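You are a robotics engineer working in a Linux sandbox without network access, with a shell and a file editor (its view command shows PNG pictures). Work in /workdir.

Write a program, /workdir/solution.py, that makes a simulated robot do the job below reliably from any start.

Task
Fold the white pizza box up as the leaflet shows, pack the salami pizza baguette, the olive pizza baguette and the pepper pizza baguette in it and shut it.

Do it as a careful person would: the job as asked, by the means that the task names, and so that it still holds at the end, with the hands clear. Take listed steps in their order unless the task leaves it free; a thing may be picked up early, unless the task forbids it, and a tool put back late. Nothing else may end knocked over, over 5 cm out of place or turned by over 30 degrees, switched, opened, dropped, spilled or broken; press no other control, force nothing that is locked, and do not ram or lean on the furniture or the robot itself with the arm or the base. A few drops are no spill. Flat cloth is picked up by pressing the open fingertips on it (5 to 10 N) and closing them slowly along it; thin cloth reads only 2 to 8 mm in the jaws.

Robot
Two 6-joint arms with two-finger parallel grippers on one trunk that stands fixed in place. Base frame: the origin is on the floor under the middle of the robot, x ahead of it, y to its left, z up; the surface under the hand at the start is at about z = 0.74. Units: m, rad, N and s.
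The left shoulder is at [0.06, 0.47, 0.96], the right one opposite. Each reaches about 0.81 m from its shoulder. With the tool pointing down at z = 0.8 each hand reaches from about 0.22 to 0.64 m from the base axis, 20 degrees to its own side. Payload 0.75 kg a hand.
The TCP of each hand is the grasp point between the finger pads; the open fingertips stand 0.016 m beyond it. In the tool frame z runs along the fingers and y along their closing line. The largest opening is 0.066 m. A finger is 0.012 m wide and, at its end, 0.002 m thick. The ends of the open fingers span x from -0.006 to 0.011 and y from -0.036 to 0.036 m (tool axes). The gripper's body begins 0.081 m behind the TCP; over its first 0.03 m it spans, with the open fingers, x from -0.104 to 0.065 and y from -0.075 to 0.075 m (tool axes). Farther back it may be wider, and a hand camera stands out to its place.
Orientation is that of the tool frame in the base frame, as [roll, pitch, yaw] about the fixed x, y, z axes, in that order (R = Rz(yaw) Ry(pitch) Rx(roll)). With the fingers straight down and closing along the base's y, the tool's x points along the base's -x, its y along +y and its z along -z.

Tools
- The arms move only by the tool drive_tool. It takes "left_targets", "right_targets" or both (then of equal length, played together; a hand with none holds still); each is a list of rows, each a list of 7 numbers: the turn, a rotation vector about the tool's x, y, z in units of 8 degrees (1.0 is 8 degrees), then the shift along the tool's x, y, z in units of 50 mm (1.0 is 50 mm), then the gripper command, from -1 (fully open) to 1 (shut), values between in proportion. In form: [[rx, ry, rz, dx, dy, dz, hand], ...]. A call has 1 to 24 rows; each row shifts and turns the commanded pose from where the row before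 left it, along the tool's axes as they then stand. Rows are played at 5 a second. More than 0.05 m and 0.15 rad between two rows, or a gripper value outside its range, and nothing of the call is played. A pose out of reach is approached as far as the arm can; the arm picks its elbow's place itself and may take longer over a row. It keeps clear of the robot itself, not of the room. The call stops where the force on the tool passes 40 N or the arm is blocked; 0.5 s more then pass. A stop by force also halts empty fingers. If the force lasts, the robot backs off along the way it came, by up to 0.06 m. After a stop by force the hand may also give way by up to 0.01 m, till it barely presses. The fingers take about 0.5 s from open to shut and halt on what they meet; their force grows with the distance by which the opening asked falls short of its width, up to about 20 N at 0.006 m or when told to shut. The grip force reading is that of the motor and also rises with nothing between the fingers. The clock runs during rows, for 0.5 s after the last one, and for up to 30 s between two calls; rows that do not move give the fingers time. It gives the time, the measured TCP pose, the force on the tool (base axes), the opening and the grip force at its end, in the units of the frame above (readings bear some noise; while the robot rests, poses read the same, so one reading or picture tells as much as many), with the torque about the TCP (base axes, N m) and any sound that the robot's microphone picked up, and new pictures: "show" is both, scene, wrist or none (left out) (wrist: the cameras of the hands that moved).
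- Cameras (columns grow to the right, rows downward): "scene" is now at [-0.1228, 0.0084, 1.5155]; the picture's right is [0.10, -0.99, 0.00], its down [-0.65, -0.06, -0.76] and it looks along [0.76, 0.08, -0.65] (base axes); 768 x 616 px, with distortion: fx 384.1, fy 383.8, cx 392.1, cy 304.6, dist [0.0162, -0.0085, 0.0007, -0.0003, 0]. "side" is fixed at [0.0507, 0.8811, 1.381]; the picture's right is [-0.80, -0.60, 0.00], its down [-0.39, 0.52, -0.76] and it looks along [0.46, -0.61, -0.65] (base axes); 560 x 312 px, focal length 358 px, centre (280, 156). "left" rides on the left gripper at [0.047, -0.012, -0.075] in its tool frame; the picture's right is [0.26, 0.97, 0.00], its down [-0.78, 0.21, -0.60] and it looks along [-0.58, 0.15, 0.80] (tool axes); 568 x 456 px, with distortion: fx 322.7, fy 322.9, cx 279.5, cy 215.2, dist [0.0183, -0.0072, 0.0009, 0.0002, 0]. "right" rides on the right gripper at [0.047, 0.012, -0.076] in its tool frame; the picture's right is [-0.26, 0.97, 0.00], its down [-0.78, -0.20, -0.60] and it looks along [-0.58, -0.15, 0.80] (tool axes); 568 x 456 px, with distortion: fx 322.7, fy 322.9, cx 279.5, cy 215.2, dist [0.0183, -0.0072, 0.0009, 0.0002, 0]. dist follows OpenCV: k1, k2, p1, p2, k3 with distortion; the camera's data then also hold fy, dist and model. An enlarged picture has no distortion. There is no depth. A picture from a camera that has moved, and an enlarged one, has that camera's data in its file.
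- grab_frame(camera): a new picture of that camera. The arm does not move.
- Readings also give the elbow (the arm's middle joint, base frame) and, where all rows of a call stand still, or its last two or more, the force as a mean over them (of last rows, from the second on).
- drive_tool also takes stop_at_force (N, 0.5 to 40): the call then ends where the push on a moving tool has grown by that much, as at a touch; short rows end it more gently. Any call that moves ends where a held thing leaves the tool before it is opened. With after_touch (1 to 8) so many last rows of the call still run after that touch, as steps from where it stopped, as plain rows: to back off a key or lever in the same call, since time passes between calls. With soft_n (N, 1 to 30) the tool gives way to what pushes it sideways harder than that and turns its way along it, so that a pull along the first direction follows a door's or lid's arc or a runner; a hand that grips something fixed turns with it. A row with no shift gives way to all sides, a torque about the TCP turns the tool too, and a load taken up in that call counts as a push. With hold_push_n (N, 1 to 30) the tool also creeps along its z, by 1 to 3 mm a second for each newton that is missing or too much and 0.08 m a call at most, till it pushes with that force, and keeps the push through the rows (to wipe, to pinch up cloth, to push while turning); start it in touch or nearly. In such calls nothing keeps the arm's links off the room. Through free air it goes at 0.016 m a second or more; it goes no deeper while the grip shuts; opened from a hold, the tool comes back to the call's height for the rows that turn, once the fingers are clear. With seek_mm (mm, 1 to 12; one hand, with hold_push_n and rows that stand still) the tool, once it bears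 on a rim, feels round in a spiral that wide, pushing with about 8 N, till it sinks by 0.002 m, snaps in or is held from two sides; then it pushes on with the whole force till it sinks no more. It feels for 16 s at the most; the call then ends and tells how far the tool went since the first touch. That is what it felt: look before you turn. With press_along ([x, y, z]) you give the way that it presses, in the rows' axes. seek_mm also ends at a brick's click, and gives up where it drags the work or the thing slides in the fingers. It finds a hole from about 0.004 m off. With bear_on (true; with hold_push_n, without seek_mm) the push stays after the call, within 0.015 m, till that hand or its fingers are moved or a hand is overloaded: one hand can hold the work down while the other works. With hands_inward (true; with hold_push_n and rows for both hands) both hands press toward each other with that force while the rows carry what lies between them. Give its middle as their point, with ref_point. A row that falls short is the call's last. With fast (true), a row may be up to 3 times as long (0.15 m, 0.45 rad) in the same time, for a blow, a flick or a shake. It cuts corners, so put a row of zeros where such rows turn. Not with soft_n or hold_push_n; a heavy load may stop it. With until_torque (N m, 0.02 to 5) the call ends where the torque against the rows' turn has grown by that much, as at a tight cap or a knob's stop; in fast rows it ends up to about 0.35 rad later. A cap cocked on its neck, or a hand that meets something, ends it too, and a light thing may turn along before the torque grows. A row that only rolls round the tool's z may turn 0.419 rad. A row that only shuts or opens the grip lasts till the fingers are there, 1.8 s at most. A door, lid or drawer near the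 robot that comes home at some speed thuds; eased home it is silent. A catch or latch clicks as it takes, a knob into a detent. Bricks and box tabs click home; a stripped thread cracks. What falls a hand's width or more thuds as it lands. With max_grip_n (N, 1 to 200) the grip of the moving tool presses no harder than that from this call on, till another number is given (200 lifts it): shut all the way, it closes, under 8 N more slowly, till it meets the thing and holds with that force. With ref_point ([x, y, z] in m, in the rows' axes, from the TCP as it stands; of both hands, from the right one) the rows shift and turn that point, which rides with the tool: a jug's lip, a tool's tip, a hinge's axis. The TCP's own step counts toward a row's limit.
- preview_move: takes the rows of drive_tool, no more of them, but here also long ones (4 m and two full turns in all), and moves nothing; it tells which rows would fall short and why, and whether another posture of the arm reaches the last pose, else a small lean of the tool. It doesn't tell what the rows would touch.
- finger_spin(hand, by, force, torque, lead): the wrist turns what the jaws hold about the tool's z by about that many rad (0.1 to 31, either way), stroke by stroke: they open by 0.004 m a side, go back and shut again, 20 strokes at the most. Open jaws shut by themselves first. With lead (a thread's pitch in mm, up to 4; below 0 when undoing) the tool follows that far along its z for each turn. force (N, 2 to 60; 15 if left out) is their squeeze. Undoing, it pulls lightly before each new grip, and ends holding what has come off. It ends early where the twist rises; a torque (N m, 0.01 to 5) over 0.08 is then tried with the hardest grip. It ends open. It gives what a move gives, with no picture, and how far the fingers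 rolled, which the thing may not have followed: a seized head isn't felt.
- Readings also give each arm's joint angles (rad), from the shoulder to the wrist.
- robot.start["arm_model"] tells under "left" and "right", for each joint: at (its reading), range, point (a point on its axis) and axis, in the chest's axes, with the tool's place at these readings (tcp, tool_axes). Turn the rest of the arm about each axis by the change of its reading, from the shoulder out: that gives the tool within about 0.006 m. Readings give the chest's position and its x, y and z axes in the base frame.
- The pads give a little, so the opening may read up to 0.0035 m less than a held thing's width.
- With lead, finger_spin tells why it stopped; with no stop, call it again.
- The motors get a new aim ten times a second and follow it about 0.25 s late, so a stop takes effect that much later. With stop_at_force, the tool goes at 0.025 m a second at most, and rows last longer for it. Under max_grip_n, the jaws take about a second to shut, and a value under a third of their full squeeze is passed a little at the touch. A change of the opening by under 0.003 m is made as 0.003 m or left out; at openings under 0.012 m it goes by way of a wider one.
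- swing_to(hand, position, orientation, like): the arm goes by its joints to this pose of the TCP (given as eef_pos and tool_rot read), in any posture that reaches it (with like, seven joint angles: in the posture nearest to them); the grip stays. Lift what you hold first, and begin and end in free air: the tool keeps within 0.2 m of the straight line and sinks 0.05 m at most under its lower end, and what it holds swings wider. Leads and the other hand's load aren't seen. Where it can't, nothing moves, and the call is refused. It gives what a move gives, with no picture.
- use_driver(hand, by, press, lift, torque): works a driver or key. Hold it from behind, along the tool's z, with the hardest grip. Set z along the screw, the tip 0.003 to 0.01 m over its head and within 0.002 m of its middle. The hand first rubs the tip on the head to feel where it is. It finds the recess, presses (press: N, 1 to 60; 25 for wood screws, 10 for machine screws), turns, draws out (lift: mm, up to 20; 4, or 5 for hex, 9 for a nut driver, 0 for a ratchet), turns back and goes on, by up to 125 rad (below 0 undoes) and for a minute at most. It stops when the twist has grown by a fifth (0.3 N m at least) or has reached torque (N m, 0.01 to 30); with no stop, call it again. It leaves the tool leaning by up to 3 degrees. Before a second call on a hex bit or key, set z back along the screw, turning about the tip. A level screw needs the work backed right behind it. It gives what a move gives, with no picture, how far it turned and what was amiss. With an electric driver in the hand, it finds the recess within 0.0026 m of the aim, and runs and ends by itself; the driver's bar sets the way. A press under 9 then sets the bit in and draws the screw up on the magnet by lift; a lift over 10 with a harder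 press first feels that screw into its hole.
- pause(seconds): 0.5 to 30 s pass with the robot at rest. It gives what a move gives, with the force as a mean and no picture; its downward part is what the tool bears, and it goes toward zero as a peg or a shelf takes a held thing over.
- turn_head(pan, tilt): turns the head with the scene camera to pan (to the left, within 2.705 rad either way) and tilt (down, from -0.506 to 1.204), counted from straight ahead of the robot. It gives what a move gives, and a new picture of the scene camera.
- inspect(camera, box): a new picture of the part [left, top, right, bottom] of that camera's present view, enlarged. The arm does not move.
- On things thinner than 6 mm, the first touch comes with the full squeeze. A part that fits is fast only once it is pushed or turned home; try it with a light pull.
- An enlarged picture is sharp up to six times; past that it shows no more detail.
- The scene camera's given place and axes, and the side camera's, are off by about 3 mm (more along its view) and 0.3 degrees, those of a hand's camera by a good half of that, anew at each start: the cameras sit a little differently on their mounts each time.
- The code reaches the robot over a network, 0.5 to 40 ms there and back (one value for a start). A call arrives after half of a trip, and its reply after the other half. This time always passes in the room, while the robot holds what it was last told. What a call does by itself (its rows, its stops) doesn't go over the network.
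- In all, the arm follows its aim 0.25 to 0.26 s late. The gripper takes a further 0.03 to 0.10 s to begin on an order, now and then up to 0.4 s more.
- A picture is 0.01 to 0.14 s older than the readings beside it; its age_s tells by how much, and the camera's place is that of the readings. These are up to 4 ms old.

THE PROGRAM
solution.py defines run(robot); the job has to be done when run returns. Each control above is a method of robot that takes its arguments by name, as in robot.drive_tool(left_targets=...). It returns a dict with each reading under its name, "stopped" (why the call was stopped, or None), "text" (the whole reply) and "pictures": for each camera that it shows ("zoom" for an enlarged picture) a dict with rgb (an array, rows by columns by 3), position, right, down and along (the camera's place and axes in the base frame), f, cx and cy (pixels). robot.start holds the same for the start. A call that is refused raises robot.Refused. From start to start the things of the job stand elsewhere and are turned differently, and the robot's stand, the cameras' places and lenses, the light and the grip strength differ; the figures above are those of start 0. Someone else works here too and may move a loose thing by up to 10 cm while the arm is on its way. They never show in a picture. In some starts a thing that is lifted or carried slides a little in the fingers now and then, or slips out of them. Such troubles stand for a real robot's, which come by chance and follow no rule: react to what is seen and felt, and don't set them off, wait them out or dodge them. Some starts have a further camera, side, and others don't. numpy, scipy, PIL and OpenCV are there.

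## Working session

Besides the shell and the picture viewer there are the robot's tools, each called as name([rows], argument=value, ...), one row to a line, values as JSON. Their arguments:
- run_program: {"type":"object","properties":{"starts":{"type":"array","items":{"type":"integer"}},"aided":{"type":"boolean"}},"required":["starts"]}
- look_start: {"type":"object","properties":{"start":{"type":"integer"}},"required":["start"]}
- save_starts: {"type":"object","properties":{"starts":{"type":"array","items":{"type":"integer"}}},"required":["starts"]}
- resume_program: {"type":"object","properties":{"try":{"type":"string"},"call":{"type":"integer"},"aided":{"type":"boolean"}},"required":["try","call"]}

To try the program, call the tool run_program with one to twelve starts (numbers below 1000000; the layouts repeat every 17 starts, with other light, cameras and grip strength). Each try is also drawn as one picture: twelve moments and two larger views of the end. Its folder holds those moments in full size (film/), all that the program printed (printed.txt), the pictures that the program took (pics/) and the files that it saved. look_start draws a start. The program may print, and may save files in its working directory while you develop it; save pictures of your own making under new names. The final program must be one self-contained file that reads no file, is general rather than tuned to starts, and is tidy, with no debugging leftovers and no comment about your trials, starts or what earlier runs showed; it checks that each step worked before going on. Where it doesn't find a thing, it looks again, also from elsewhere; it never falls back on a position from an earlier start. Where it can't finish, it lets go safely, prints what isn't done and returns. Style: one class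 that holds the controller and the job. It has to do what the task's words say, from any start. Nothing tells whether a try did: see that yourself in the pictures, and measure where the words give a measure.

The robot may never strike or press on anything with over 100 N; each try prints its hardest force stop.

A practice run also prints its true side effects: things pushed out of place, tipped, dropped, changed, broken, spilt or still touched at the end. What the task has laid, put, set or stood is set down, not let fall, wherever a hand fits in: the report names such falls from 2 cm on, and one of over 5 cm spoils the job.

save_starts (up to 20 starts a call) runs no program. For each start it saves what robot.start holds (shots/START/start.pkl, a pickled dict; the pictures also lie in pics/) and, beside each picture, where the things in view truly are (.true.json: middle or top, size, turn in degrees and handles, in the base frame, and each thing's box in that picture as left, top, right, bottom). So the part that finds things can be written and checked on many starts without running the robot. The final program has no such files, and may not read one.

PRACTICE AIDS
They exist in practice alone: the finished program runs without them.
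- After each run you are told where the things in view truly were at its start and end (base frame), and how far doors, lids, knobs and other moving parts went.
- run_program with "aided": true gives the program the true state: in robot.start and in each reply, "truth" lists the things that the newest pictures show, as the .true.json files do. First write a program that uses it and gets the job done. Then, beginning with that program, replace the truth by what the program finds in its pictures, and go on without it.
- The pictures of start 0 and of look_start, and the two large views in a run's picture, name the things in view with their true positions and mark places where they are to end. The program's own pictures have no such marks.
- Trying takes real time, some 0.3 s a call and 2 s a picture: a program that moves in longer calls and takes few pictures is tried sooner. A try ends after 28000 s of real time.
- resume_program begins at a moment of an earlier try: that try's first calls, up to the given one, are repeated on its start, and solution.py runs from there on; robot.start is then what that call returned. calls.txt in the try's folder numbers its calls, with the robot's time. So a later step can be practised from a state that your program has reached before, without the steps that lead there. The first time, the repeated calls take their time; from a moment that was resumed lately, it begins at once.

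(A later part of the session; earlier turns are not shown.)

```bash
cd /workdir && sed -n 1250,1680p solution.py
```

```text
            self.shift(arm, HOLD_DOWN)
            self.look()

    def release_box(self):
        if self.holds(self.right):
            self.let_go(self.right, back=0.075)
            self.clear_view(self.right, {})

    def lid_place(self):
        return max(0.41, self.edge + 0.09), np.clip(0.17, self.free[0] + 0.125, self.free[1] - 0.33)

    def flap_grip(self, x, back, lid, flap):
        return self.grip_on("flap", (x, 0.3755), -68, {"back wall": back, "lid": lid, "flap": flap})

    def raise_lid(self):
        """Slip a finger under the flap while the blank is rolled, pinch it and draw the lid up."""
        left, right = self.arms
        x, start = -0.04, self.angle("back wall")

        def under(rise, opening=0.045):
            edge = self.on_panel("flap", vec(x, 0.3995, 0), {"back wall": 0.55 * rise, "lid": 0.45 * rise, "flap": 0})
            tool = Rx(-45 - rise / 3) @ Ry(-22) @ DOWN
            return (*by_finger(1, edge[0], tool, max(opening, CARD), 0.022)[:2], opening)

        if start + self.angle("lid") < 12:
            place = self.lid_place()
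            self.hold_box((place[0], np.clip(self.free[1] - 0.6, self.free[0] + 0.125, place[1])))
            beside, beneath = (by_finger(1, vec(x, *at), under(0)[1], 0.045) for at in ((0.41, 0.015), (0.381, 0.006)))
            self.approach(left, moved(beside, (0, 0.008, 0.025)), moved(beside, (0, -0.01, 0.08)))
            held, pivot = self.hand(right), vec(0.13, 0, 0)
            rolled = [(pivot + Ry(roll) @ (held[0] - HOLD_DOWN - pivot), Ry(roll) @ held[1], 0.0)
                      for roll in range(0, 16, 3)]
            self.follow(right, rolled[1:])
            self.follow(left, [beside, beneath], stride=0.008)
            self.follow(right, rolled[-2::-1] + [held])
            self.follow(left, [under(rise) for rise in steps(3, 30, 3)]
                        + [under(30, opening) for opening in (0.037, 0.029, 0.021, 0.013, 0, 0, 0)])
            self.check_pinch(left)
            start = 16.5
        else:
            self.hold_box(self.lid_place())
            self.take(left, self.flap_grip(x, start, self.angle("lid"), self.angle("flap")), 0.04)
        backs = steps(start, 90, 2.5)
        poses = [self.flap_grip(x, back, 13.5 + back / 8, 0) for back in backs]
        self.carry(self.lid_place(), self.arms, [poses, self.hand(right)], steps(0, 1, 1 / len(backs)))
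        self.follow(left, [self.flap_grip(x, 90, lid, 0) for lid in (27, 30, 33)])
        self.wait(20)
        self.check_pinch(left)
        self.follow(left, [self.flap_grip(x, back, 0.4 * back, 0) for back in steps(85, 50, 5)])
        self.let_go(left, 0.04, 0.05)
        self.clear_view(left, {"back wall": 42, "lid": 20, "flap": 0})

    def lid_slope(self):
        return self.angle("back wall") + self.angle("lid")

    def hold_open_box(self):
        self.attempt("raise the lid", lambda: self.lid_slope() > 45, self.raise_lid)
        self.hold_box(self.lid_place())

    def lid_toward(self, share, *goals):
        """The lid's two hinge angles, this share of the way to a slope that suits the wrist."""
        return {hinge: np.interp(share, (0, 1), (self.angle(hinge), goal))
                for hinge, goal in zip(("back wall", "lid"), goals)}

    def fold_wing(self, side):
        wing, sense = f"{side} wing", SIDES[side]
        self.hold_open_box()

        def pose(angle):
            slant, share = (28, 0) if side == "near" else (np.clip(angle / 4, 0, 28), angle / 60 - 1)
            return self.grip_on(wing, (sense * 0.1255, 0.3215), -90 - sense * slant,
                                {wing: angle, **self.lid_toward(share, 43, 16)})

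        self.take(self.left, pose(self.angle(wing)), 0.04)
        self.crease(self.left, pose, self.angle(wing), 151, 95, 50)
        self.let_go(self.left, 0.024, 0.075)
        self.clear_view(self.left, {wing: 84, **{name: self.angle(name) for name in ("back wall", "lid", "flap")}})

    def fold_flap(self):
        self.hold_open_box()
        start = self.angle("flap")

        def pose(angle):
            return self.flap_grip(0.02, *self.lid_toward((angle - start) / 50, 42, 13).values(), angle)

        self.take(self.left, pose(start), 0.04)
        self.crease(self.left, pose, start, 145, 95, 40)
        self.let_go(self.left, 0.03, 0.05)
        self.clear_view(self.left, {"back wall": 42, "lid": 16, "flap": 83})

    # ---- Packing ----

    def from_room(self, point, tool, opening):
        return self.to_box(point), self.box_frame()[1].T @ tool, opening

    def baguette_grip(self, arm, point, yaw, pitch):
        """The open jaws round a baguette's middle, leaning along it toward the shoulder."""
        along = Rz(yaw)[:, 0] * np.sign(Rz(yaw)[:, 0] @ (point - SHOULDER[arm.name]))
        tip = point + (0, 0, TRAY_FLOOR + 0.006 + 0.004 * sind(pitch))
        return self.from_room(tip, Rz(heading(along)) @ Ry(-pitch) @ DOWN, OPEN)

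    def slot_grip(self, arm, kind, pitch, box):
        turn = rotmat((0, 0, box[3]))
        slot = box[:3] + turn @ vec(SLOTS[kind], 0, 0.002)
        return (*self.baguette_grip(arm, slot, heading(turn[:, 1]), pitch)[:2], 0.0)

    def packing_way(self, kind, point, yaw, box, margins=(0.016, 0)):
        """The arm and the least pitch with which one grip takes a baguette to its slot, if any."""
        for margin, pitch, arm in product(margins, (0, 10, 18, 26), self.arms):
            shoulder = self.to_box(SHOULDER[arm.name])
            poses = self.baguette_grip(arm, point, yaw, pitch), self.slot_grip(arm, kind, pitch, box)
            if all(self.reaches(arm, tip + margin * unit(tip - shoulder) + (0, 0, lift), tool)
                   for tip, tool, _ in poses for lift in (0, LIFT)):
                return arm, pitch
        return None

    def arrange(self, food):
        """Move the box, and the tray as little as will do, till each baguette can go to its slot."""
        room = self.tray[0][0] - self.edge - 0.06 if self.tray else 0
        shifts = product(np.linspace(0, -max(room, 0), 13), np.linspace(0, 0.14 * bool(self.tray), 15), [0])
        for margin, shift in product((0.016, 0.004), sorted(map(np.array, shifts), key=np.linalg.norm)):
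            box = vec(max(0.378, self.edge + 0.075), self.free[0] + shift[1] + 0.124, self.state[BOX[2]], 0)
            if box[1] < min(self.free[1] - 0.3, 0.29) and all(
                    self.packing_way(kind, point + shift * self.on_tray(point), yaw, box, [margin])
                    for kind, (point, yaw) in food.items()):
                self.move_box(box[:2])
                if shift.any():
                    self.drag_tray(shift)
                return
        raise RuntimeError("a baguette is out of reach")

    def move_box(self, place):
        if self.stands_at(place, 0.008):
            return
        if np.hypot(*(place - SHOULDER["right"][:2])) > 0.79:
            self.fetch_box(place)
        else:
            self.hold_box(place, 0.008)
            self.release_box()

    def on_tray(self, point):
        return bool(self.tray) and outside(((point - self.tray[0]) @ Rz(self.tray[1]))[:2], TRAY) < 0

    def tray_stroke(self, shift, food):
        """The arm, its pose on a free strip of the tray's floor, and as much of a shift as it reaches."""
        middle, yaw = self.tray
        strips = middle + np.outer(np.arange(0, -0.08, -0.002), Rz(yaw)[:, 0])
        room = np.min([np.full(len(strips), 0.04)]
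                      + [outside(((strips - point) @ Rz(turn))[:, :2], SAUCE) for point, turn in food], 0)
        for share, strip, pitch, arm in product((1, 0.7, 0.4), strips[room > room.max() - 0.0005],
                                                (0, 8, 16, 24), self.arms[::-1]):
            poses = [self.from_room(strip + way + (0, 0, 0.012), Rz(yaw) @ Ry(-pitch) @ DOWN, 0.06)
                     for way in (0, share * shift)]
            if all(self.reaches(arm, *pose[:2]) for pose in poses):
                return arm, poses[0], share * shift
        raise RuntimeError("the tray is out of reach")

    def drag_tray(self, shift):
        """Slide the tray by two fingertips that press on its floor."""
        food = self.find_food().values()
        if not self.tray:
            raise RuntimeError("the tray can't be made out")
        middle, (arm, pose, shift) = self.tray[0], self.tray_stroke(shift, food)
        hover = moved(pose, (0, 0, 0.07))
        self.travel(arm, self.solve(arm, *hover[:2]), hover[2])
        view = self.hand_view(arm)
        for point, yaw in food:
            if outside(((self.to_room(pose[0]) - point) @ Rz(yaw))[:2], SAUCE) < 0.03:
                self.check_unmoved(view, point, yaw, 0.012)
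        self.arrive(arm, moved(pose, (0, 0, 0.02)))
        self.follow(arm, [pose], stride=0.006)
        self.drag(arm, shift, 9)
        self.park(arm)
        self.tray[0] = middle + shift / 2
        self.find_food()
        self.tray_moved = self.tray_moved + (self.tray[0] - middle if self.tray else shift)

    def sight_baguette(self, view, point, yaw):
        """Place a baguette exactly by a hand's camera."""
        matches = self.outlines(view, view.sauce, SAUCE, point, 0.03, yaw + np.arange(-12, 13), SAUCE_HEIGHT, 0.001)
        if not matches or matches[0][0] < 0.2:
            raise RuntimeError("the baguette isn't where it was")
        return matches[0][1:]

    def check_unmoved(self, view, point, yaw, slack):
        if abs((self.sight_baguette(view, point, yaw)[0] - point) @ Rz(yaw)[:, 1]) > slack:
            raise RuntimeError("a baguette has moved")

    def descend(self, arm, pose):
        """Come straight down with empty fingers, and on by as much as the arm stays above the pose."""
        self.follow(arm, [pose], stride=0.006)
        above = self.hand(arm, self.joints(arm))[0][2] - pose[0][2]
        if above > 0.003:
            self.shift(arm, (0, 0, -min(above, 0.005)), stride=0.003)

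    def grasp_baguette(self, arm, point, yaw, pitch):
        hover = moved(self.baguette_grip(arm, point, yaw, pitch), (0, 0, LIFT))
        self.travel(arm, self.solve(arm, *hover[:2]), OPEN)
        point, yaw = self.sight_baguette(self.hand_view(arm), point, yaw)
        grip = self.baguette_grip(arm, point, yaw, pitch)
        self.arrive(arm, moved(grip, (0, 0, JUST_ABOVE)))
        self.check_unmoved(self.hand_view(arm), point, yaw, 0.006)
        self.descend(arm, grip)
        self.set_jaws(arm, [0] * 8, max_grip_n=4.5)
        self.follow(arm, [moved(self.hand(arm), (0, 0, 0.003))] * 5, may_stop=True)
        self.shift(arm, (0, 0, LIFT), stride=0.012)
        self.check_load(arm)

    def check_load(self, arm):
        if not 0.036 < self.width(arm) < 0.054:
            raise RuntimeError("the baguette isn't in the hand")

    def make_room(self, arm, slot):
        """Open the jaws between the two baguettes in the box, so that the third one fits there."""
        self.approach(arm, moved(slot, (0, 0, LIFT)), moved(slot, (0, 0, LIFT)))
        self.arrive(arm, moved(slot, (0, 0, JUST_ABOVE)))
        self.descend(arm, slot)
        self.set_jaws(arm, [*steps(0, 0.063, 0.005), 0.063], max_grip_n=200)
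        if self.width(arm) < 0.058:
            raise RuntimeError("the baguettes don't give way")
        self.set_jaws(arm, [0.05] * 2)
        self.shift(arm, (0, 0, LIFT), stride=0.012)

    def pack(self, kind):
        """Take one baguette from the tray and set it down in its slot."""
        self.placed.discard(kind)
        self.look()
        food = self.find_food()
        wanted = {name: food[name] for name in SLOTS if name in food and name not in self.placed}
        if kind not in wanted:
            raise RuntimeError(f"the {kind} baguette is not to be seen")
        if not all(self.packing_way(name, *at, self.state[BOX]) for name, at in wanted.items()):
            self.arrange(wanted)
            wanted = self.find_food()
        way = kind in wanted and self.packing_way(kind, *wanted[kind], self.state[BOX])
        if not way:
            raise RuntimeError(f"the {kind} baguette is out of reach")
        arm, pitch = way
        slot = self.slot_grip(arm, kind, pitch, self.state[BOX])
        if len(self.placed) == 2 and np.abs(self.to_box(wanted[kind][0])[:2]).max() > 0.1:
            self.make_room(arm, slot)
        self.grasp_baguette(arm, *wanted[kind], pitch)
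        for _ in range(2):
            self.follow(arm, [moved(slot, (0, 0, LIFT))], stride=0.015)
            self.look()
        self.arrive(arm, moved(slot, (0, 0, JUST_ABOVE)))
        self.check_load(arm)
        self.follow(arm, [slot], stride=0.005)
        self.set_jaws(arm, [0.058] * 4, max_grip_n=200)
        self.placed.add(kind)
        self.shift(arm, (0, 0, LIFT), stride=0.012)
        self.clear_view(arm, {})

    def is_packed(self, kind):
        """Whether the baguette was set down and food, not bare card, is seen in its slot."""
        if kind not in self.placed:
            return False
        view = self.zoom_on(self.card_points(), 0.05)
        spots = self.to_room([(SLOTS[kind], y, SAUCE_HEIGHT) for y in np.arange(-0.045, 0.045, 0.001)])
        return sample(view.card, project(view.picture, self.camera(view, self.state), spots)).mean() < 0.6

    # ---- Step 9: shutting ----

    def behind_lid(self, back, lid, out=0.09, off=0.005):
        """The left hand's shut fingers on the outside of the lid, this far out from its hinge."""
        point = self.on_panel("lid", vec(0, 0.1559 + out, -off), {"back wall": back, "lid": lid})[0]
        slope = back + lid
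        tool = Rx(min(slope - 132, -22 - 0.6 * np.clip(slope - 135, 0, 25))) @ Ry(-15) @ DOWN
        return point, self.leaning(self.left, point, tool), 0.0

    def push_lid(self, first, last, out):
        self.follow(self.left, [self.behind_lid(90, lid, out) for lid in steps(first, last, 3)])
        self.check_place(self.left, 0.011, "the lid catches")

    def lower_lid(self):
        """Push the lid over while the right hand holds the near wall, leaned out for the wing to enter."""
        left, right = self.arms
        self.attempt("fold the flap in", lambda: self.angle("flap") > 70, self.fold_flap)
        self.hold_box((self.edge + 0.125, np.clip(self.free[1] - 0.5, self.free[0] + 0.125, self.lid_place()[1])))
        back, lid = self.angle("back wall"), self.angle("lid")
        self.approach(left, self.behind_lid(back, lid, 0.15, 0.025), self.behind_lid(back, lid, 0.18, 0.055))
        self.follow(left, [self.behind_lid(back + (90 - back) * share, lid + (25 - lid) * share, 0.15 - 0.06 * share)
                           for share in steps(0, 1, 0.08)])
        point, tool, _ = self.hand(right)
        self.follow(right, [(point - (0.002, 0, 0), Ry(-5) @ tool, 0.0)] * 4, max_grip_n=10)
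        self.push_lid(25, 38, 0.09)
        self.let_go(right, 0.024, 0.09)

    def shut_lid(self):
        """The left hand pushes the lid down; the right one backs the box and tucks the flap in."""
        left, right = self.arms

        def at_front(y, z):
            return vec(-0.02, y, z), Rx(40) @ JAWS_X_FLIPPED, 0.0

        if self.lid_slope() < 128:
            self.lower_lid()
            self.follow(right, [at_front(-0.135, 0.08), at_front(-0.13, 0.04)])
            self.arrive(right, at_front(-0.114, 0.035))
        else:
            self.approach(right, at_front(-0.114, 0.035), at_front(-0.14, 0.06))
            self.approach(left, self.behind_lid(90, 38, 0.09, 0.015))
        for first, last in ((38, 45), (45, 51), (51, 57)):
            self.push_lid(first, last, 0.09)
        self.follow(left, [self.behind_lid(90, 57 + k, 0.09 + 0.008 * k) for k in range(1, 11)])
        self.follow(right, [at_front(-0.125, 0.04)])
        self.arrive(right, at_front(-0.125, 0.07))
        self.push_lid(67, 76, 0.17)
        self.follow(right, [at_front(-0.092, 0.07)], stride=0.005)
        self.push_lid(76, 84, 0.17)
        self.follow(right, [at_front(-0.125, 0.07), at_front(-0.125, 0.04)])
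        self.follow(left, [self.behind_lid(90, lid, 0.17) for lid in steps(84, 93, 2)])
        self.expect(dict.fromkeys(carried_by("back wall"), 90))
        self.wait(10)
        self.shift(left, (0, 0, 0.035), stride=0.01)
        self.follow(right, [at_front(-0.114, 0.035)], stride=0.005)
        self.square_back_wall()
        self.shift(right, (0, -0.02, 0.06))
        self.park(right)
        self.wait(10)
        self.clear_view(left, {})

    def square_back_wall(self):
        """Push the back wall upright, which slides the lid fully to the front."""
        tool = self.hand(self.left)[1]
        above, behind = (vec(0, 0.135, 0.085), tool, 0.0), (vec(0, 0.13, 0.038), tool, 0.0)
        self.follow(self.left, [above, behind])
        self.shift(self.left, (0, -0.031, 0), stride=0.004)
        self.wait(10)
        self.follow(self.left, [behind, above])

    def is_shut(self):
        return self.lid_slope() > 174 and self.angle("flap") > 45

    # ---- The job ----

    def survey(self):
        """Find the box and the table, and learn the arms' errors from views of the flat blank."""
        for arm in self.arms:
            self.park(arm)
        self.find_box()
        self.measure_table(self.zoom_on(self.card_points(), 0.2))
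        self.find_food()
        views = {"left": [((-0.05, 0.26, 0.11), Rx(-45) @ Ry(-22) @ DOWN), ((0.06, 0.1, 0.09), Ry(-45) @ JAWS_X),
                          ((-0.08, 0.08, 0.08), Ry(40) @ JAWS_X), ((0, -0.08, 0.08), JAWS_X_FLIPPED)],
                 "right": [((-0.05, -0.2, 0.15), Rz(60) @ Ry(-38) @ DOWN),
                           ((-0.06, -0.12, 0.08), Rx(27) @ JAWS_X_FLIPPED)]}
        for arm in self.arms:
            for point, tool in views[arm.name]:
                q = self.solve(arm, vec(*point), self.leaning(arm, vec(*point), tool))
                if within(q, JOINT_EASE) and self.gaps(arm, [(q, OPEN)])[0] > 0.025:
                    self.travel(arm, q, OPEN)
                    self.look(arm)
            self.park(arm)
        self.surveyed = True

    def withdraw(self, arm):
        """Set down a baguette if one is held, open the jaws and draw the hand back."""
        self.regain(arm)
        loaded = arm.opening == 0 and self.width(arm) > 0.03
        if loaded:
            drop = max(self.hand(arm)[0][2] - 0.01, 0)
            self.shift(arm, (0, 0, -drop), stride=0.004, stop_at_force=6, may_stop=True)
        opening = 0.06 if loaded else min(OPEN, self.width(arm) + 0.018)
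        self.set_jaws(arm, [opening] * 3, max_grip_n=200, may_stop=True)
        self.follow(arm, [self.backed(arm, self.hand(arm), 0.07)], stride=0.012, may_stop=True)

    def back_off(self):
        """Let go of everything, park the arms and look at the box anew."""
        for arm in self.arms:
            if np.abs(arm.aim - PARKED).max() > 0.1:
                with suppress(RuntimeError):
                    self.withdraw(arm)
        self.unseen.update(HINGE)
        for arm in self.arms:
            self.park(arm)
        self.find_box()

    def attempt(self, aim, done, step):
        """Repeat a step until a look shows it done, backing off whenever it misses."""
        for _ in range(TRIES):
            if done():
                return
            try:
                step()
            except RuntimeError as miss:
                print(f"Trying to {aim}: {miss}.")
                self.back_off()
        if not done():
            raise RuntimeError(f"could not {aim}")

    def plan(self):
        """What is to be done in order: its name, how to tell that it is done, and how to do it."""
        def stands(hinge, least):
            return lambda: self.angle(hinge) > least

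        return [
            ("survey the table", lambda: self.surveyed, self.survey),
            ("raise the near side wall", stands("near side", 72), partial(self.raise_side, "near")),
            ("raise the far side wall", stands("far side", 77), partial(self.raise_side, "far")),
            ("set the near side wall upright", stands("near side", 77), partial(self.raise_side, "near")),
            ("fold the ears in", lambda: not self.open_ears(), self.fold_ears),
            ("lock the front wall", self.front_is_locked, self.lock_front),
            ("raise the lid", lambda: self.lid_slope() > 45, self.raise_lid),
            ("fold the near wing in", stands("near wing", 81.5), partial(self.fold_wing, "near")),
            ("fold the far wing in", stands("far wing", 81.5), partial(self.fold_wing, "far")),
            ("fold the flap in", stands("flap", 74), self.fold_flap),
            ("let go of the box", lambda: not self.holds(self.right), self.release_box),
            *[(f"pack the {kind} baguette", partial(self.is_packed, kind), partial(self.pack, kind))
              for kind in SLOTS],
            ("put the tray back", lambda: np.linalg.norm(self.tray_moved) < 0.02,
             lambda: self.drag_tray(-self.tray_moved)),
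            ("shut the lid", self.is_shut, self.shut_lid),
        ]

    def run(self):
        plan = self.plan()
        for number, step in enumerate(plan):
            try:
                self.attempt(*step)
            except RuntimeError as failure:
                print(f"Stopped: {failure}. Not done: {', '.join(aim for aim, *_ in plan[number:])}.")
                return
        print("The box is folded, packed and shut.")


def run(robot):
    BoxPacker(robot).run()
```

run_program(starts=[120,121,123,125,130,137,138,140,142,147,500003,777777], aided=false)

```text
start 120: the program ran to its end; ended at 1534 s after 610 calls; force stops 0; side effects: none; picture: runs/080_start120/film.png
truly, at the start (base frame, m): white pizza box middle [0.499, 0.319, 0.741], turned 11.0 degrees; salami pizza baguette middle [0.351, -0.03, 0.754], turned -88.0 degrees; white pizza box inside top [0.499, 0.32, 0.743], turned 11.0 degrees; olive pizza baguette middle [0.431, -0.033, 0.754], turned -90.0 degrees; pepper pizza baguette middle [0.511, -0.035, 0.754], turned -92.0 degrees; baking tray middle [0.431, -0.033, 0.746], turned -90.0 degrees; white pizza box back wall middle [0.474, 0.447, 0.741], turned to -0.0 degrees (shut 90.0, open 0.0); white pizza box left front ear middle [0.396, 0.164, 0.741], turned to -0.0 degrees (shut 90.0, open 0.0); white pizza box left back ear middle [0.346, 0.422, 0.741], turned to 0.0 degrees (shut 90.0, open 0.0); white pizza box left side middle [0.37, 0.294, 0.741], turned to 0.0 degrees (shut 90.0, open 0.0); white pizza box right back ear middle [0.603, 0.472, 0.741], turned to 0.0 degrees (shut 90.0, open 0.0); white pizza box right side middle [0.628, 0.343, 0.741], turned to 0.0 degrees (shut 90.0,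 open 0.0); white pizza box lid middle [0.45, 0.571, 0.741], turned to 0.0 degrees (shut 90.0, open 0.0); white pizza box front wall middle [0.524, 0.19, 0.741], turned to -0.0 degrees (shut 90.0, open 0.0); white pizza box left lid wing middle [0.33, 0.551, 0.741], turned to 0.0 degrees (shut 90.0, open 0.0); white pizza box inner wall middle [0.535, 0.135, 0.741], turned to 0.0 degrees (shut 90.0, open 0.0)
truly, at the end (base frame, m): white pizza box middle [0.417, 0.205, 0.741], turned 1.0 degrees; salami pizza baguette middle [0.479, 0.201, 0.753], turned -96.0 degrees; white pizza box inside top [0.417, 0.206, 0.743], turned 1.0 degrees; olive pizza baguette middle [0.357, 0.203, 0.753], turned -89.0 degrees; pepper pizza baguette middle [0.418, 0.204, 0.753], turned -89.0 degrees; white pizza box left back ear middle [0.337, 0.307, 0.766], turned to 90.0 degrees (shut 90.0, open 0.0); white pizza box back wall middle [0.416, 0.311, 0.766], turned to 90.5 degrees (shut 90.0, open 0.0)
truly, parts that move: white pizza box back wall turns from 90 (shut) to 0 (open) degrees: -0 at the start, -0.8 to 90.5 on the way, 90.5 at the end; white pizza box left front ear turns from 90 (shut) to 0 (open) degrees: -0 at the start, -12.1 to 154.3 on the way, 89.6 at the end; white pizza box left back ear turns from 90 (shut) to 0 (open) degrees: 0 at the start, -12.4 to 149.9 on the way, 90 at the end; white pizza box left side turns from 90 (shut) to 0 (open) degrees: 0 at the start, 0 to 141.7 on the way, 89.5 at the end; white pizza box right back ear turns from 90 (shut) to 0 (open) degrees: 0 at the start, -18.6 to 150.4 on the way, 90 at the end; white pizza box right side turns from 90 (shut) to 0 (open) degrees: 0 at the start, 0 to 143.9 on the way, 89.5 at the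 end; white pizza box lid turns from 90 (shut) to 0 (open) degrees: 0 at the start, -2.6 to 93.5 on the way, 91.3 at the end; white pizza box front wall turns from 90 (shut) to 0 (open) degrees: -0 at the start, -0.3 to 90.6 on the way, 89.4 at the end
The box is folded, packed and shut.

start 121: the program ran to its end; ended at 1609 s after 646 calls; force stops 0; side effects: none; picture: runs/080_start121/film.png
truly, at the start (base frame, m): white pizza box middle [0.461, 0.281, 0.741], turned -3.0 degrees; salami pizza baguette middle [0.536, -0.107, 0.754], turned 87.0 degrees; white pizza box inside top [0.461, 0.283, 0.743], turned -3.0 degrees; olive pizza baguette middle [0.456, -0.097, 0.754], turned 85.0 degrees; pepper pizza baguette middle [0.377, -0.086, 0.754], turned 83.0 degrees; baking tray middle [0.456, -0.097, 0.746], turned 85.0 degrees; white pizza box back wall middle [0.467, 0.412, 0.741], turned to 0.0 degrees (shut 90.0, open 0.0); white pizza box left side middle [0.33, 0.287, 0.741], turned to 0.0 degrees (shut 90.0, open 0.0); white pizza box left back ear middle [0.336, 0.418, 0.741], turned to 0.0 degrees (shut 90.0, open 0.0); white pizza box inner wall middle [0.453, 0.095, 0.741], turned to 0.0 degrees (shut 90.0, open 0.0); white pizza box wall top middle [0.454, 0.122, 0.741], turned to -0.0 degrees (shut 90.0, open 0.0); white pizza box left front ear middle [0.324, 0.155, 0.741], turned to -0.0 degrees (shut 90.0, open 0.0); white pizza box front wall middle [0.455, 0.15, 0.741], turned to -0.0 degrees (shut 90.0, open 0.0); white pizza box right side middle [0.592, 0.275, 0.741], turned to 0.0 degrees (shut 90.0, open 0.0); white pizza box right back ear middle [0.598, 0.406, 0.741], turned to 0.0 degrees (shut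 90.0, open 0.0); white pizza box lid middle [0.472, 0.538, 0.741], turned to 0.0 degrees (shut 90.0, open 0.0)
truly, at the end (base frame, m): white pizza box middle [0.421, 0.173, 0.741], turned -2.0 degrees; salami pizza baguette middle [0.479, 0.174, 0.753], turned 91.0 degrees; white pizza box inside top [0.421, 0.175, 0.743], turned -2.0 degrees; olive pizza baguette middle [0.355, 0.176, 0.753], turned 87.0 degrees; pepper pizza baguette middle [0.421, 0.17, 0.753], turned 87.0 degrees; blue t-shirt middle [0.49, -0.395, 0.779], its own corners (two of the hem, then the upper outer ends) [[0.409, -0.39, 0.746], [0.485, -0.372, 0.745], [0.506, -0.493, 0.745], [0.429, -0.322, 0.747]], the middle of its top edge [0.582, -0.448, 0.746], 17% lying open; white tub middle [0.481, -0.405, 0.777], turned -90.0 degrees; green shorts middle [0.477, 0.867, 0.777], its own corners (two of the hem, then the upper outer ends) [[0.425, 0.876, 0.745], [0.43, 0.759, 0.745], [0.538, 0.744, 0.747], [0.565, 0.894, 0.747]], the middle of its top edge [0.493, 0.789, 0.745], 18% lying open; red tub middle [0.476, 0.858, 0.777], turned -90.0 degrees; white pizza box left back ear middle [0.345, 0.279, 0.766], turned to 90.0 degrees (shut 90.0, open 0.0)
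truly, parts that move: white pizza box back wall turns from 90 (shut) to 0 (open) degrees: 0 at the start, -0.4 to 90.5 on the way, 90.5 at the end; white pizza box left side turns from 90 (shut) to 0 (open) degrees: 0 at the start, 0 to 142 on the way, 89.4 at the end; white pizza box left back ear turns from 90 (shut) to 0 (open) degrees: 0 at the start, -13.1 to 151.1 on the way, 90 at the end; white pizza box inner wall turns from 90 (shut) to 0 (open) degrees: 0 at the start, 0 to 108.9 on the way, 87.8 at the end; white pizza box wall top turns from 90 (shut) to 0 (open) degrees: -0 at the start, -0.2 to 97.2 on the way, 91.4 at the end; white pizza box left front ear turns from 90 (shut) to 0 (open) degrees: -0 at the start, -12.8 to 151.7 on the way, 89.6 at the end; white pizza box front wall turns from 90 (shut) to 0 (open) degrees: -0 at the start, -0.1 to 90.6 on the way, 89.4 at the end; white pizza box right side turns from 90 (shut) to 0 (open) degrees: 0 at the start, 0 to 143.3 on the way, 89.4 at the end
The box is folded, packed and shut.

start 123: the program ran to its end; ended at 1556 s after 633 calls; force stops 0; side effects: pizza carton left side is still touched; pizza carton roll is still touched; picture: runs/080_start123/film.png
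truly, at the start (base frame, m): white pizza box middle [0.505, 0.224, 0.741], turned -8.0 degrees; salami pizza baguette middle [0.416, -0.106, 0.754], turned -87.0 degrees; white pizza box inside top [0.505, 0.226, 0.743], turned -8.0 degrees; olive pizza baguette middle [0.496, -0.108, 0.754], turned -89.0 degrees; pepper pizza baguette middle [0.576, -0.109, 0.754], turned -91.0 degrees; baking tray middle [0.496, -0.108, 0.746], turned -89.0 degrees; blue t-shirt middle [0.49, -0.395, 0.779], its own corners (two of the hem, then the upper outer ends) [[0.409, -0.39, 0.746], [0.485, -0.372, 0.745], [0.507, -0.493, 0.745], [0.429, -0.322, 0.747]], the middle of its top edge [0.582, -0.448, 0.746], 17% lying open; white pizza box left front ear middle [0.356, 0.112, 0.741], turned to -0.0 degrees (shut 90.0, open 0.0); white tub middle [0.481, -0.405, 0.777], turned -90.0 degrees; white pizza box inner wall middle [0.477, 0.039, 0.741], turned to 0.0 degrees (shut 90.0, open 0.0); white pizza box left side middle [0.375, 0.243, 0.741], turned to 0.0 degrees (shut 90.0, open 0.0); white pizza box wall top middle [0.481, 0.066, 0.741], turned to -0.0 degrees (shut 90.0, open 0.0); white pizza box front wall middle [0.485, 0.094, 0.741], turned to -0.0 degrees (shut 90.0, open 0.0); white pizza box left back ear middle [0.394, 0.372, 0.741], turned to 0.0 degrees (shut 90.0, open 0.0); white pizza box right front ear middle [0.615, 0.074, 0.741], turned to -0.0 degrees (shut 90.0, open 0.0); white pizza box back wall middle [0.524, 0.354, 0.741], turned to -0.0 degrees (shut 90.0, open 0.0)
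truly, at the end (base frame, m): white pizza box middle [0.372, 0.263, 0.742], turned -2.0 degrees; salami pizza baguette middle [0.434, 0.25, 0.753], turned -103.0 degrees; white pizza box inside top [0.372, 0.265, 0.743], turned -2.0 degrees; olive pizza baguette middle [0.313, 0.265, 0.753], turned -88.0 degrees; pepper pizza baguette middle [0.376, 0.266, 0.753], turned -91.0 degrees; white pizza box left side middle [0.266, 0.266, 0.766], turned to 90.5 degrees (shut 90.0, open 0.0); white pizza box left front ear middle [0.292, 0.162, 0.766], turned to 89.6 degrees (shut 90.0, open 0.0); white pizza box inner wall middle [0.369, 0.163, 0.766], turned to 86.8 degrees (shut 90.0, open 0.0); white pizza box wall top middle [0.369, 0.159, 0.79], turned to 92.4 degrees (shut 90.0, open 0.0); white pizza box front wall middle [0.369, 0.156, 0.766], turned to 89.5 degrees (shut 90.0, open 0.0); white pizza box left back ear middle [0.296, 0.369, 0.766], turned to 88.8 degrees (shut 90.0, open 0.0); white pizza box lid flap middle [0.38, 0.537, 0.93], turned to 84.5 degrees (shut 90.0, open 0.0); white pizza box right front ear middle [0.447, 0.157, 0.766], turned to 89.6 degrees (shut 90.0, open 0.0); white pizza box back wall middle [0.376, 0.391, 0.754], turned to 31.2 degrees (shut 90.0, open 0.0); white pizza box right side middle [0.479, 0.26, 0.766], turned to 89.5 degrees (shut 90.0, open 0.0); white pizza box right back ear middle [0.454, 0.365, 0.766], turned to 88.4 degrees (shut 90.0, open 0.0)
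truly, parts that move: white pizza box left front ear turns from 90 (shut) to 0 (open) degrees: -0 at the start, -12.6 to 152.4 on the way, 89.6 at the end; white pizza box inner wall turns from 90 (shut) to 0 (open) degrees: 0 at the start, 0 to 109 on the way, 86.8 at the end; white pizza box left side turns from 90 (shut) to 0 (open) degrees: 0 at the start, 0 to 141.9 on the way, 90.5 at the end; white pizza box wall top turns from 90 (shut) to 0 (open) degrees: -0 at the start, -0.1 to 97.3 on the way, 92.4 at the end; white pizza box front wall turns from 90 (shut) to 0 (open) degrees: -0 at the start, -0.9 to 90.6 on the way, 89.5 at the end; white pizza box left back ear turns from 90 (shut) to 0 (open) degrees: 0 at the start, -12.9 to 150.4 on the way, 88.8 at the end; white pizza box right front ear turns from 90 (shut) to 0 (open) degrees: -0 at the start, -17 to 145.6 on the way, 89.6 at the end; white pizza box back wall turns from 90 (shut) to 0 (open) degrees: -0 at the start, -0.4 to 79.3 on the way, 31.2 at the end
Trying to shut the lid: the arm was stopped: out of reach.
Stopped: swing_to was refused: it found no way there; nothing moved. Not done: shut the lid.

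start 125: the program ran to its end; ended at 1668 s after 672 calls; force stops 0; side effects: none; picture: runs/080_start125/film.png
truly, at the start (base frame, m): white pizza box middle [0.462, 0.227, 0.741], turned 19.0 degrees; salami pizza baguette middle [0.414, -0.11, 0.754], turned -88.0 degrees; white pizza box inside top [0.462, 0.228, 0.743], turned 19.0 degrees; olive pizza baguette middle [0.494, -0.113, 0.754], turned -90.0 degrees; pepper pizza baguette middle [0.574, -0.115, 0.754], turned -92.0 degrees; white pizza box left side middle [0.338, 0.185, 0.741], turned to 0.0 degrees (shut 90.0, open 0.0); baking tray middle [0.494, -0.113, 0.746], turned -90.0 degrees; white pizza box left front ear middle [0.38, 0.059, 0.741], turned to 0.0 degrees (shut 90.0, open 0.0); white pizza box left back ear middle [0.296, 0.309, 0.741], turned to 0.0 degrees (shut 90.0, open 0.0); white pizza box front wall middle [0.504, 0.102, 0.741], turned to -0.0 degrees (shut 90.0, open 0.0); white pizza box wall top middle [0.513, 0.076, 0.741], turned to -0.0 degrees (shut 90.0, open 0.0); white pizza box back wall middle [0.42, 0.351, 0.741], turned to -0.0 degrees (shut 90.0, open 0.0); white pizza box inner wall middle [0.521, 0.05, 0.741], turned to 0.0 degrees (shut 90.0, open 0.0); white pizza box right side middle [0.586, 0.268, 0.741], turned to 0.0 degrees (shut 90.0, open 0.0); blue t-shirt middle [0.49, -0.395, 0.779], its own corners (two of the hem, then the upper outer ends) [[0.409, -0.39, 0.746], [0.485, -0.372, 0.745], [0.507, -0.493, 0.745], [0.429, -0.322, 0.747]], the middle of its top edge [0.582, -0.448, 0.746], 17% lying open; white pizza box right front ear middle [0.628, 0.143, 0.741], turned to -0.0 degrees (shut 90.0, open 0.0)
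truly, at the end (base frame, m): white pizza box middle [0.403, 0.201, 0.741], turned -7.0 degrees; salami pizza baguette middle [0.462, 0.188, 0.753], turned -102.0 degrees; white pizza box inside top [0.403, 0.203, 0.743], turned -7.0 degrees; olive pizza baguette middle [0.339, 0.203, 0.753], turned -92.0 degrees; pepper pizza baguette middle [0.401, 0.2, 0.753], turned -97.0 degrees; blue t-shirt middle [0.49, -0.395, 0.779], its own corners (two of the hem, then the upper outer ends) [[0.409, -0.39, 0.746], [0.485, -0.372, 0.745], [0.507, -0.493, 0.745], [0.429, -0.322, 0.747]], the middle of its top edge [0.582, -0.448, 0.746], 17% lying open; white tub middle [0.481, -0.405, 0.777], turned -90.0 degrees; white pizza box left back ear middle [0.338, 0.314, 0.766], turned to 90.1 degrees (shut 90.0, open 0.0); green shorts middle [0.476, 0.868, 0.777], its own corners (two of the hem, then the upper outer ends) [[0.424, 0.876, 0.745], [0.429, 0.759, 0.745], [0.538, 0.745, 0.747], [0.564, 0.894, 0.747]], the middle of its top edge [0.493, 0.79, 0.745], 18% lying open; red tub middle [0.476, 0.858, 0.777], turned -90.0 degrees; white pizza box back wall middle [0.417, 0.307, 0.766], turned to 90.5 degrees (shut 90.0, open 0.0)
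truly, parts that move: white pizza box left side turns from 90 (shut) to 0 (open) degrees: 0 at the start, 0 to 142.1 on the way, 89.5 at the end; white pizza box left front ear turns from 90 (shut) to 0 (open) degrees: 0 at the start, -13.1 to 147.2 on the way, 89.6 at the end; white pizza box left back ear turns from 90 (shut) to 0 (open) degrees: 0 at the start, -13.4 to 150.7 on the way, 90.1 at the end; white pizza box front wall turns from 90 (shut) to 0 (open) degrees: -0 at the start, -0.7 to 90.6 on the way, 89.4 at the end; white pizza box wall top turns from 90 (shut) to 0 (open) degrees: -0 at the start, -0.1 to 97.3 on the way, 90.1 at the end; white pizza box back wall turns from 90 (shut) to 0 (open) degrees: -0 at the start, -0.7 to 90.6 on the way, 90.5 at the end; white pizza box inner wall turns from 90 (shut) to 0 (open) degrees: 0 at the start, 0 to 109.6 on the way, 89 at the end; white pizza box right side turns from 90 (shut) to 0 (open) degrees: 0 at the start, 0 to 142.9 on the way, 89.5 at the end
The box is folded, packed and shut.

start 130: the program ran to its end; ended at 1633 s after 647 calls; force stops 0; side effects: none; picture: runs/080_start130/film.png
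truly, at the start (base frame, m): white pizza box middle [0.463, 0.219, 0.741], turned -2.0 degrees; salami pizza baguette middle [0.573, -0.129, 0.754], turned 90.0 degrees; white pizza box inside top [0.463, 0.221, 0.743], turned -2.0 degrees; olive pizza baguette middle [0.493, -0.123, 0.754], turned 88.0 degrees; pepper pizza baguette middle [0.413, -0.117, 0.754], turned 86.0 degrees; white pizza box left side middle [0.332, 0.224, 0.741], turned to 0.0 degrees (shut 90.0, open 0.0); white pizza box back wall middle [0.468, 0.35, 0.741], turned to -0.0 degrees (shut 90.0, open 0.0); white pizza box left back ear middle [0.337, 0.354, 0.741], turned to 0.0 degrees (shut 90.0, open 0.0); white pizza box front wall middle [0.458, 0.088, 0.741], turned to -0.0 degrees (shut 90.0, open 0.0); white pizza box left front ear middle [0.328, 0.091, 0.741], turned to -0.0 degrees (shut 90.0, open 0.0); white pizza box right side middle [0.594, 0.214, 0.741], turned to 0.0 degrees (shut 90.0, open 0.0); white pizza box wall top middle [0.458, 0.06, 0.741], turned to -0.0 degrees (shut 90.0, open 0.0); white pizza box right back ear middle [0.599, 0.345, 0.741], turned to 0.0 degrees (shut 90.0, open 0.0); white pizza box lid middle [0.472, 0.476, 0.741], turned to 0.0 degrees (shut 90.0, open 0.0); white pizza box left lid wing middle [0.351, 0.484, 0.741], turned to 0.0 degrees (shut 90.0, open 0.0); white pizza box inner wall middle [0.457, 0.033, 0.741], turned to 0.0 degrees (shut 90.0, open 0.0)
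truly, at the end (base frame, m): white pizza box middle [0.419, 0.172, 0.741], turned -1.0 degrees; salami pizza baguette middle [0.479, 0.169, 0.753], turned 90.0 degrees; white pizza box inside top [0.419, 0.174, 0.743], turned -1.0 degrees; olive pizza baguette middle [0.355, 0.168, 0.753], turned 92.0 degrees; pepper pizza baguette middle [0.415, 0.17, 0.753], turned 90.0 degrees; blue t-shirt middle [0.49, -0.395, 0.779], its own corners (two of the hem, then the upper outer ends) [[0.409, -0.39, 0.746], [0.485, -0.372, 0.745], [0.507, -0.493, 0.745], [0.429, -0.322, 0.747]], the middle of its top edge [0.582, -0.448, 0.746], 17% lying open; white tub middle [0.481, -0.405, 0.777], turned -90.0 degrees; green shorts middle [0.476, 0.868, 0.777], its own corners (two of the hem, then the upper outer ends) [[0.424, 0.876, 0.745], [0.429, 0.759, 0.745], [0.538, 0.745, 0.747], [0.564, 0.894, 0.747]], the middle of its top edge [0.493, 0.79, 0.745], 18% lying open; red tub middle [0.476, 0.858, 0.777], turned -90.0 degrees; white pizza box left back ear middle [0.342, 0.277, 0.766], turned to 90.4 degrees (shut 90.0, open 0.0)
truly, parts that move: white pizza box left side turns from 90 (shut) to 0 (open) degrees: 0 at the start, 0 to 141.5 on the way, 89.4 at the end; white pizza box back wall turns from 90 (shut) to 0 (open) degrees: -0 at the start, -1.3 to 90.5 on the way, 90.5 at the end; white pizza box left back ear turns from 90 (shut) to 0 (open) degrees: 0 at the start, -12.1 to 149.8 on the way, 90.4 at the end; white pizza box front wall turns from 90 (shut) to 0 (open) degrees: -0 at the start, -0.3 to 90.7 on the way, 89.4 at the end; white pizza box left front ear turns from 90 (shut) to 0 (open) degrees: -0 at the start, -11.8 to 145.4 on the way, 89.6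 at the end; white pizza box right side turns from 90 (shut) to 0 (open) degrees: 0 at the start, 0 to 143.6 on the way, 89.4 at the end; white pizza box wall top turns from 90 (shut) to 0 (open) degrees: -0 at the start, -0.2 to 97.4 on the way, 87.6 at the end; white pizza box right back ear turns from 90 (shut) to 0 (open) degrees: 0 at the start, -17.8 to 151.1 on the way, 90.5 at the end
The box is folded, packed and shut.

start 137: the program ran to its end; ended at 1639 s after 656 calls; force stops 0; side effects: none; picture: runs/080_start137/film.png
truly, at the start (base frame, m): white pizza box middle [0.499, 0.318, 0.741], turned 11.0 degrees; salami pizza baguette middle [0.351, -0.031, 0.754], turned -88.0 degrees; white pizza box inside top [0.499, 0.32, 0.743], turned 11.0 degrees; olive pizza baguette middle [0.431, -0.033, 0.754], turned -90.0 degrees; pepper pizza baguette middle [0.511, -0.035, 0.754], turned -92.0 degrees; baking tray middle [0.431, -0.033, 0.746], turned -90.0 degrees; white pizza box left side middle [0.37, 0.294, 0.741], turned to 0.0 degrees (shut 90.0, open 0.0); white pizza box left front ear middle [0.396, 0.164, 0.741], turned to -0.0 degrees (shut 90.0, open 0.0); blue t-shirt middle [0.49, -0.295, 0.779], its own corners (two of the hem, then the upper outer ends) [[0.409, -0.29, 0.746], [0.485, -0.272, 0.745], [0.506, -0.393, 0.745], [0.429, -0.222, 0.747]], the middle of its top edge [0.582, -0.348, 0.746], 17% lying open; white pizza box left back ear middle [0.346, 0.422, 0.741], turned to 0.0 degrees (shut 90.0, open 0.0); white pizza box inner wall middle [0.535, 0.135, 0.741], turned to 0.0 degrees (shut 90.0, open 0.0); white pizza box front wall middle [0.524, 0.189, 0.741], turned to -0.0 degrees (shut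 90.0, open 0.0); white tub middle [0.481, -0.305, 0.777], turned -90.0 degrees; white pizza box wall top middle [0.529, 0.162, 0.741], turned to -0.0 degrees (shut 90.0, open 0.0); white pizza box back wall middle [0.474, 0.447, 0.741], turned to -0.0 degrees (shut 90.0, open 0.0); white pizza box right side middle [0.628, 0.343, 0.741], turned to 0.0 degrees (shut 90.0, open 0.0)
truly, at the end (base frame, m): white pizza box middle [0.418, 0.202, 0.741], turned -2.0 degrees; salami pizza baguette middle [0.479, 0.195, 0.753], turned -96.0 degrees; white pizza box inside top [0.418, 0.204, 0.743], turned -2.0 degrees; olive pizza baguette middle [0.352, 0.198, 0.753], turned -83.0 degrees; pepper pizza baguette middle [0.415, 0.202, 0.753], turned -92.0 degrees; white pizza box left back ear middle [0.343, 0.308, 0.766], turned to 89.9 degrees (shut 90.0, open 0.0); white pizza box back wall middle [0.422, 0.308, 0.766], turned to 90.4 degrees (shut 90.0, open 0.0)
truly, parts that move: white pizza box left side turns from 90 (shut) to 0 (open) degrees: 0 at the start, 0 to 141.8 on the way, 89.5 at the end; white pizza box left front ear turns from 90 (shut) to 0 (open) degrees: -0 at the start, -12.4 to 159.1 on the way, 89.6 at the end; white pizza box left back ear turns from 90 (shut) to 0 (open) degrees: 0 at the start, -12.7 to 149.7 on the way, 89.9 at the end; white pizza box inner wall turns from 90 (shut) to 0 (open) degrees: 0 at the start, 0 to 109.4 on the way, 94.4 at the end; white pizza box front wall turns from 90 (shut) to 0 (open) degrees: -0 at the start, -0.2 to 90.6 on the way, 89.4 at the end; white pizza box wall top turns from 90 (shut) to 0 (open) degrees: -0 at the start, -0.2 to 97.3 on the way, 84.7 at the end; white pizza box back wall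 turns from 90 (shut) to 0 (open) degrees: -0 at the start, -0.7 to 90.5 on the way, 90.4 at the end; white pizza box right side turns from 90 (shut) to 0 (open) degrees: 0 at the start, 0 to 143.7 on the way, 89.5 at the end
The box is folded, packed and shut.

start 138: the program ran to its end; ended at 1535 s after 610 calls; force stops 0; side effects: none; picture: runs/080_start138/film.png
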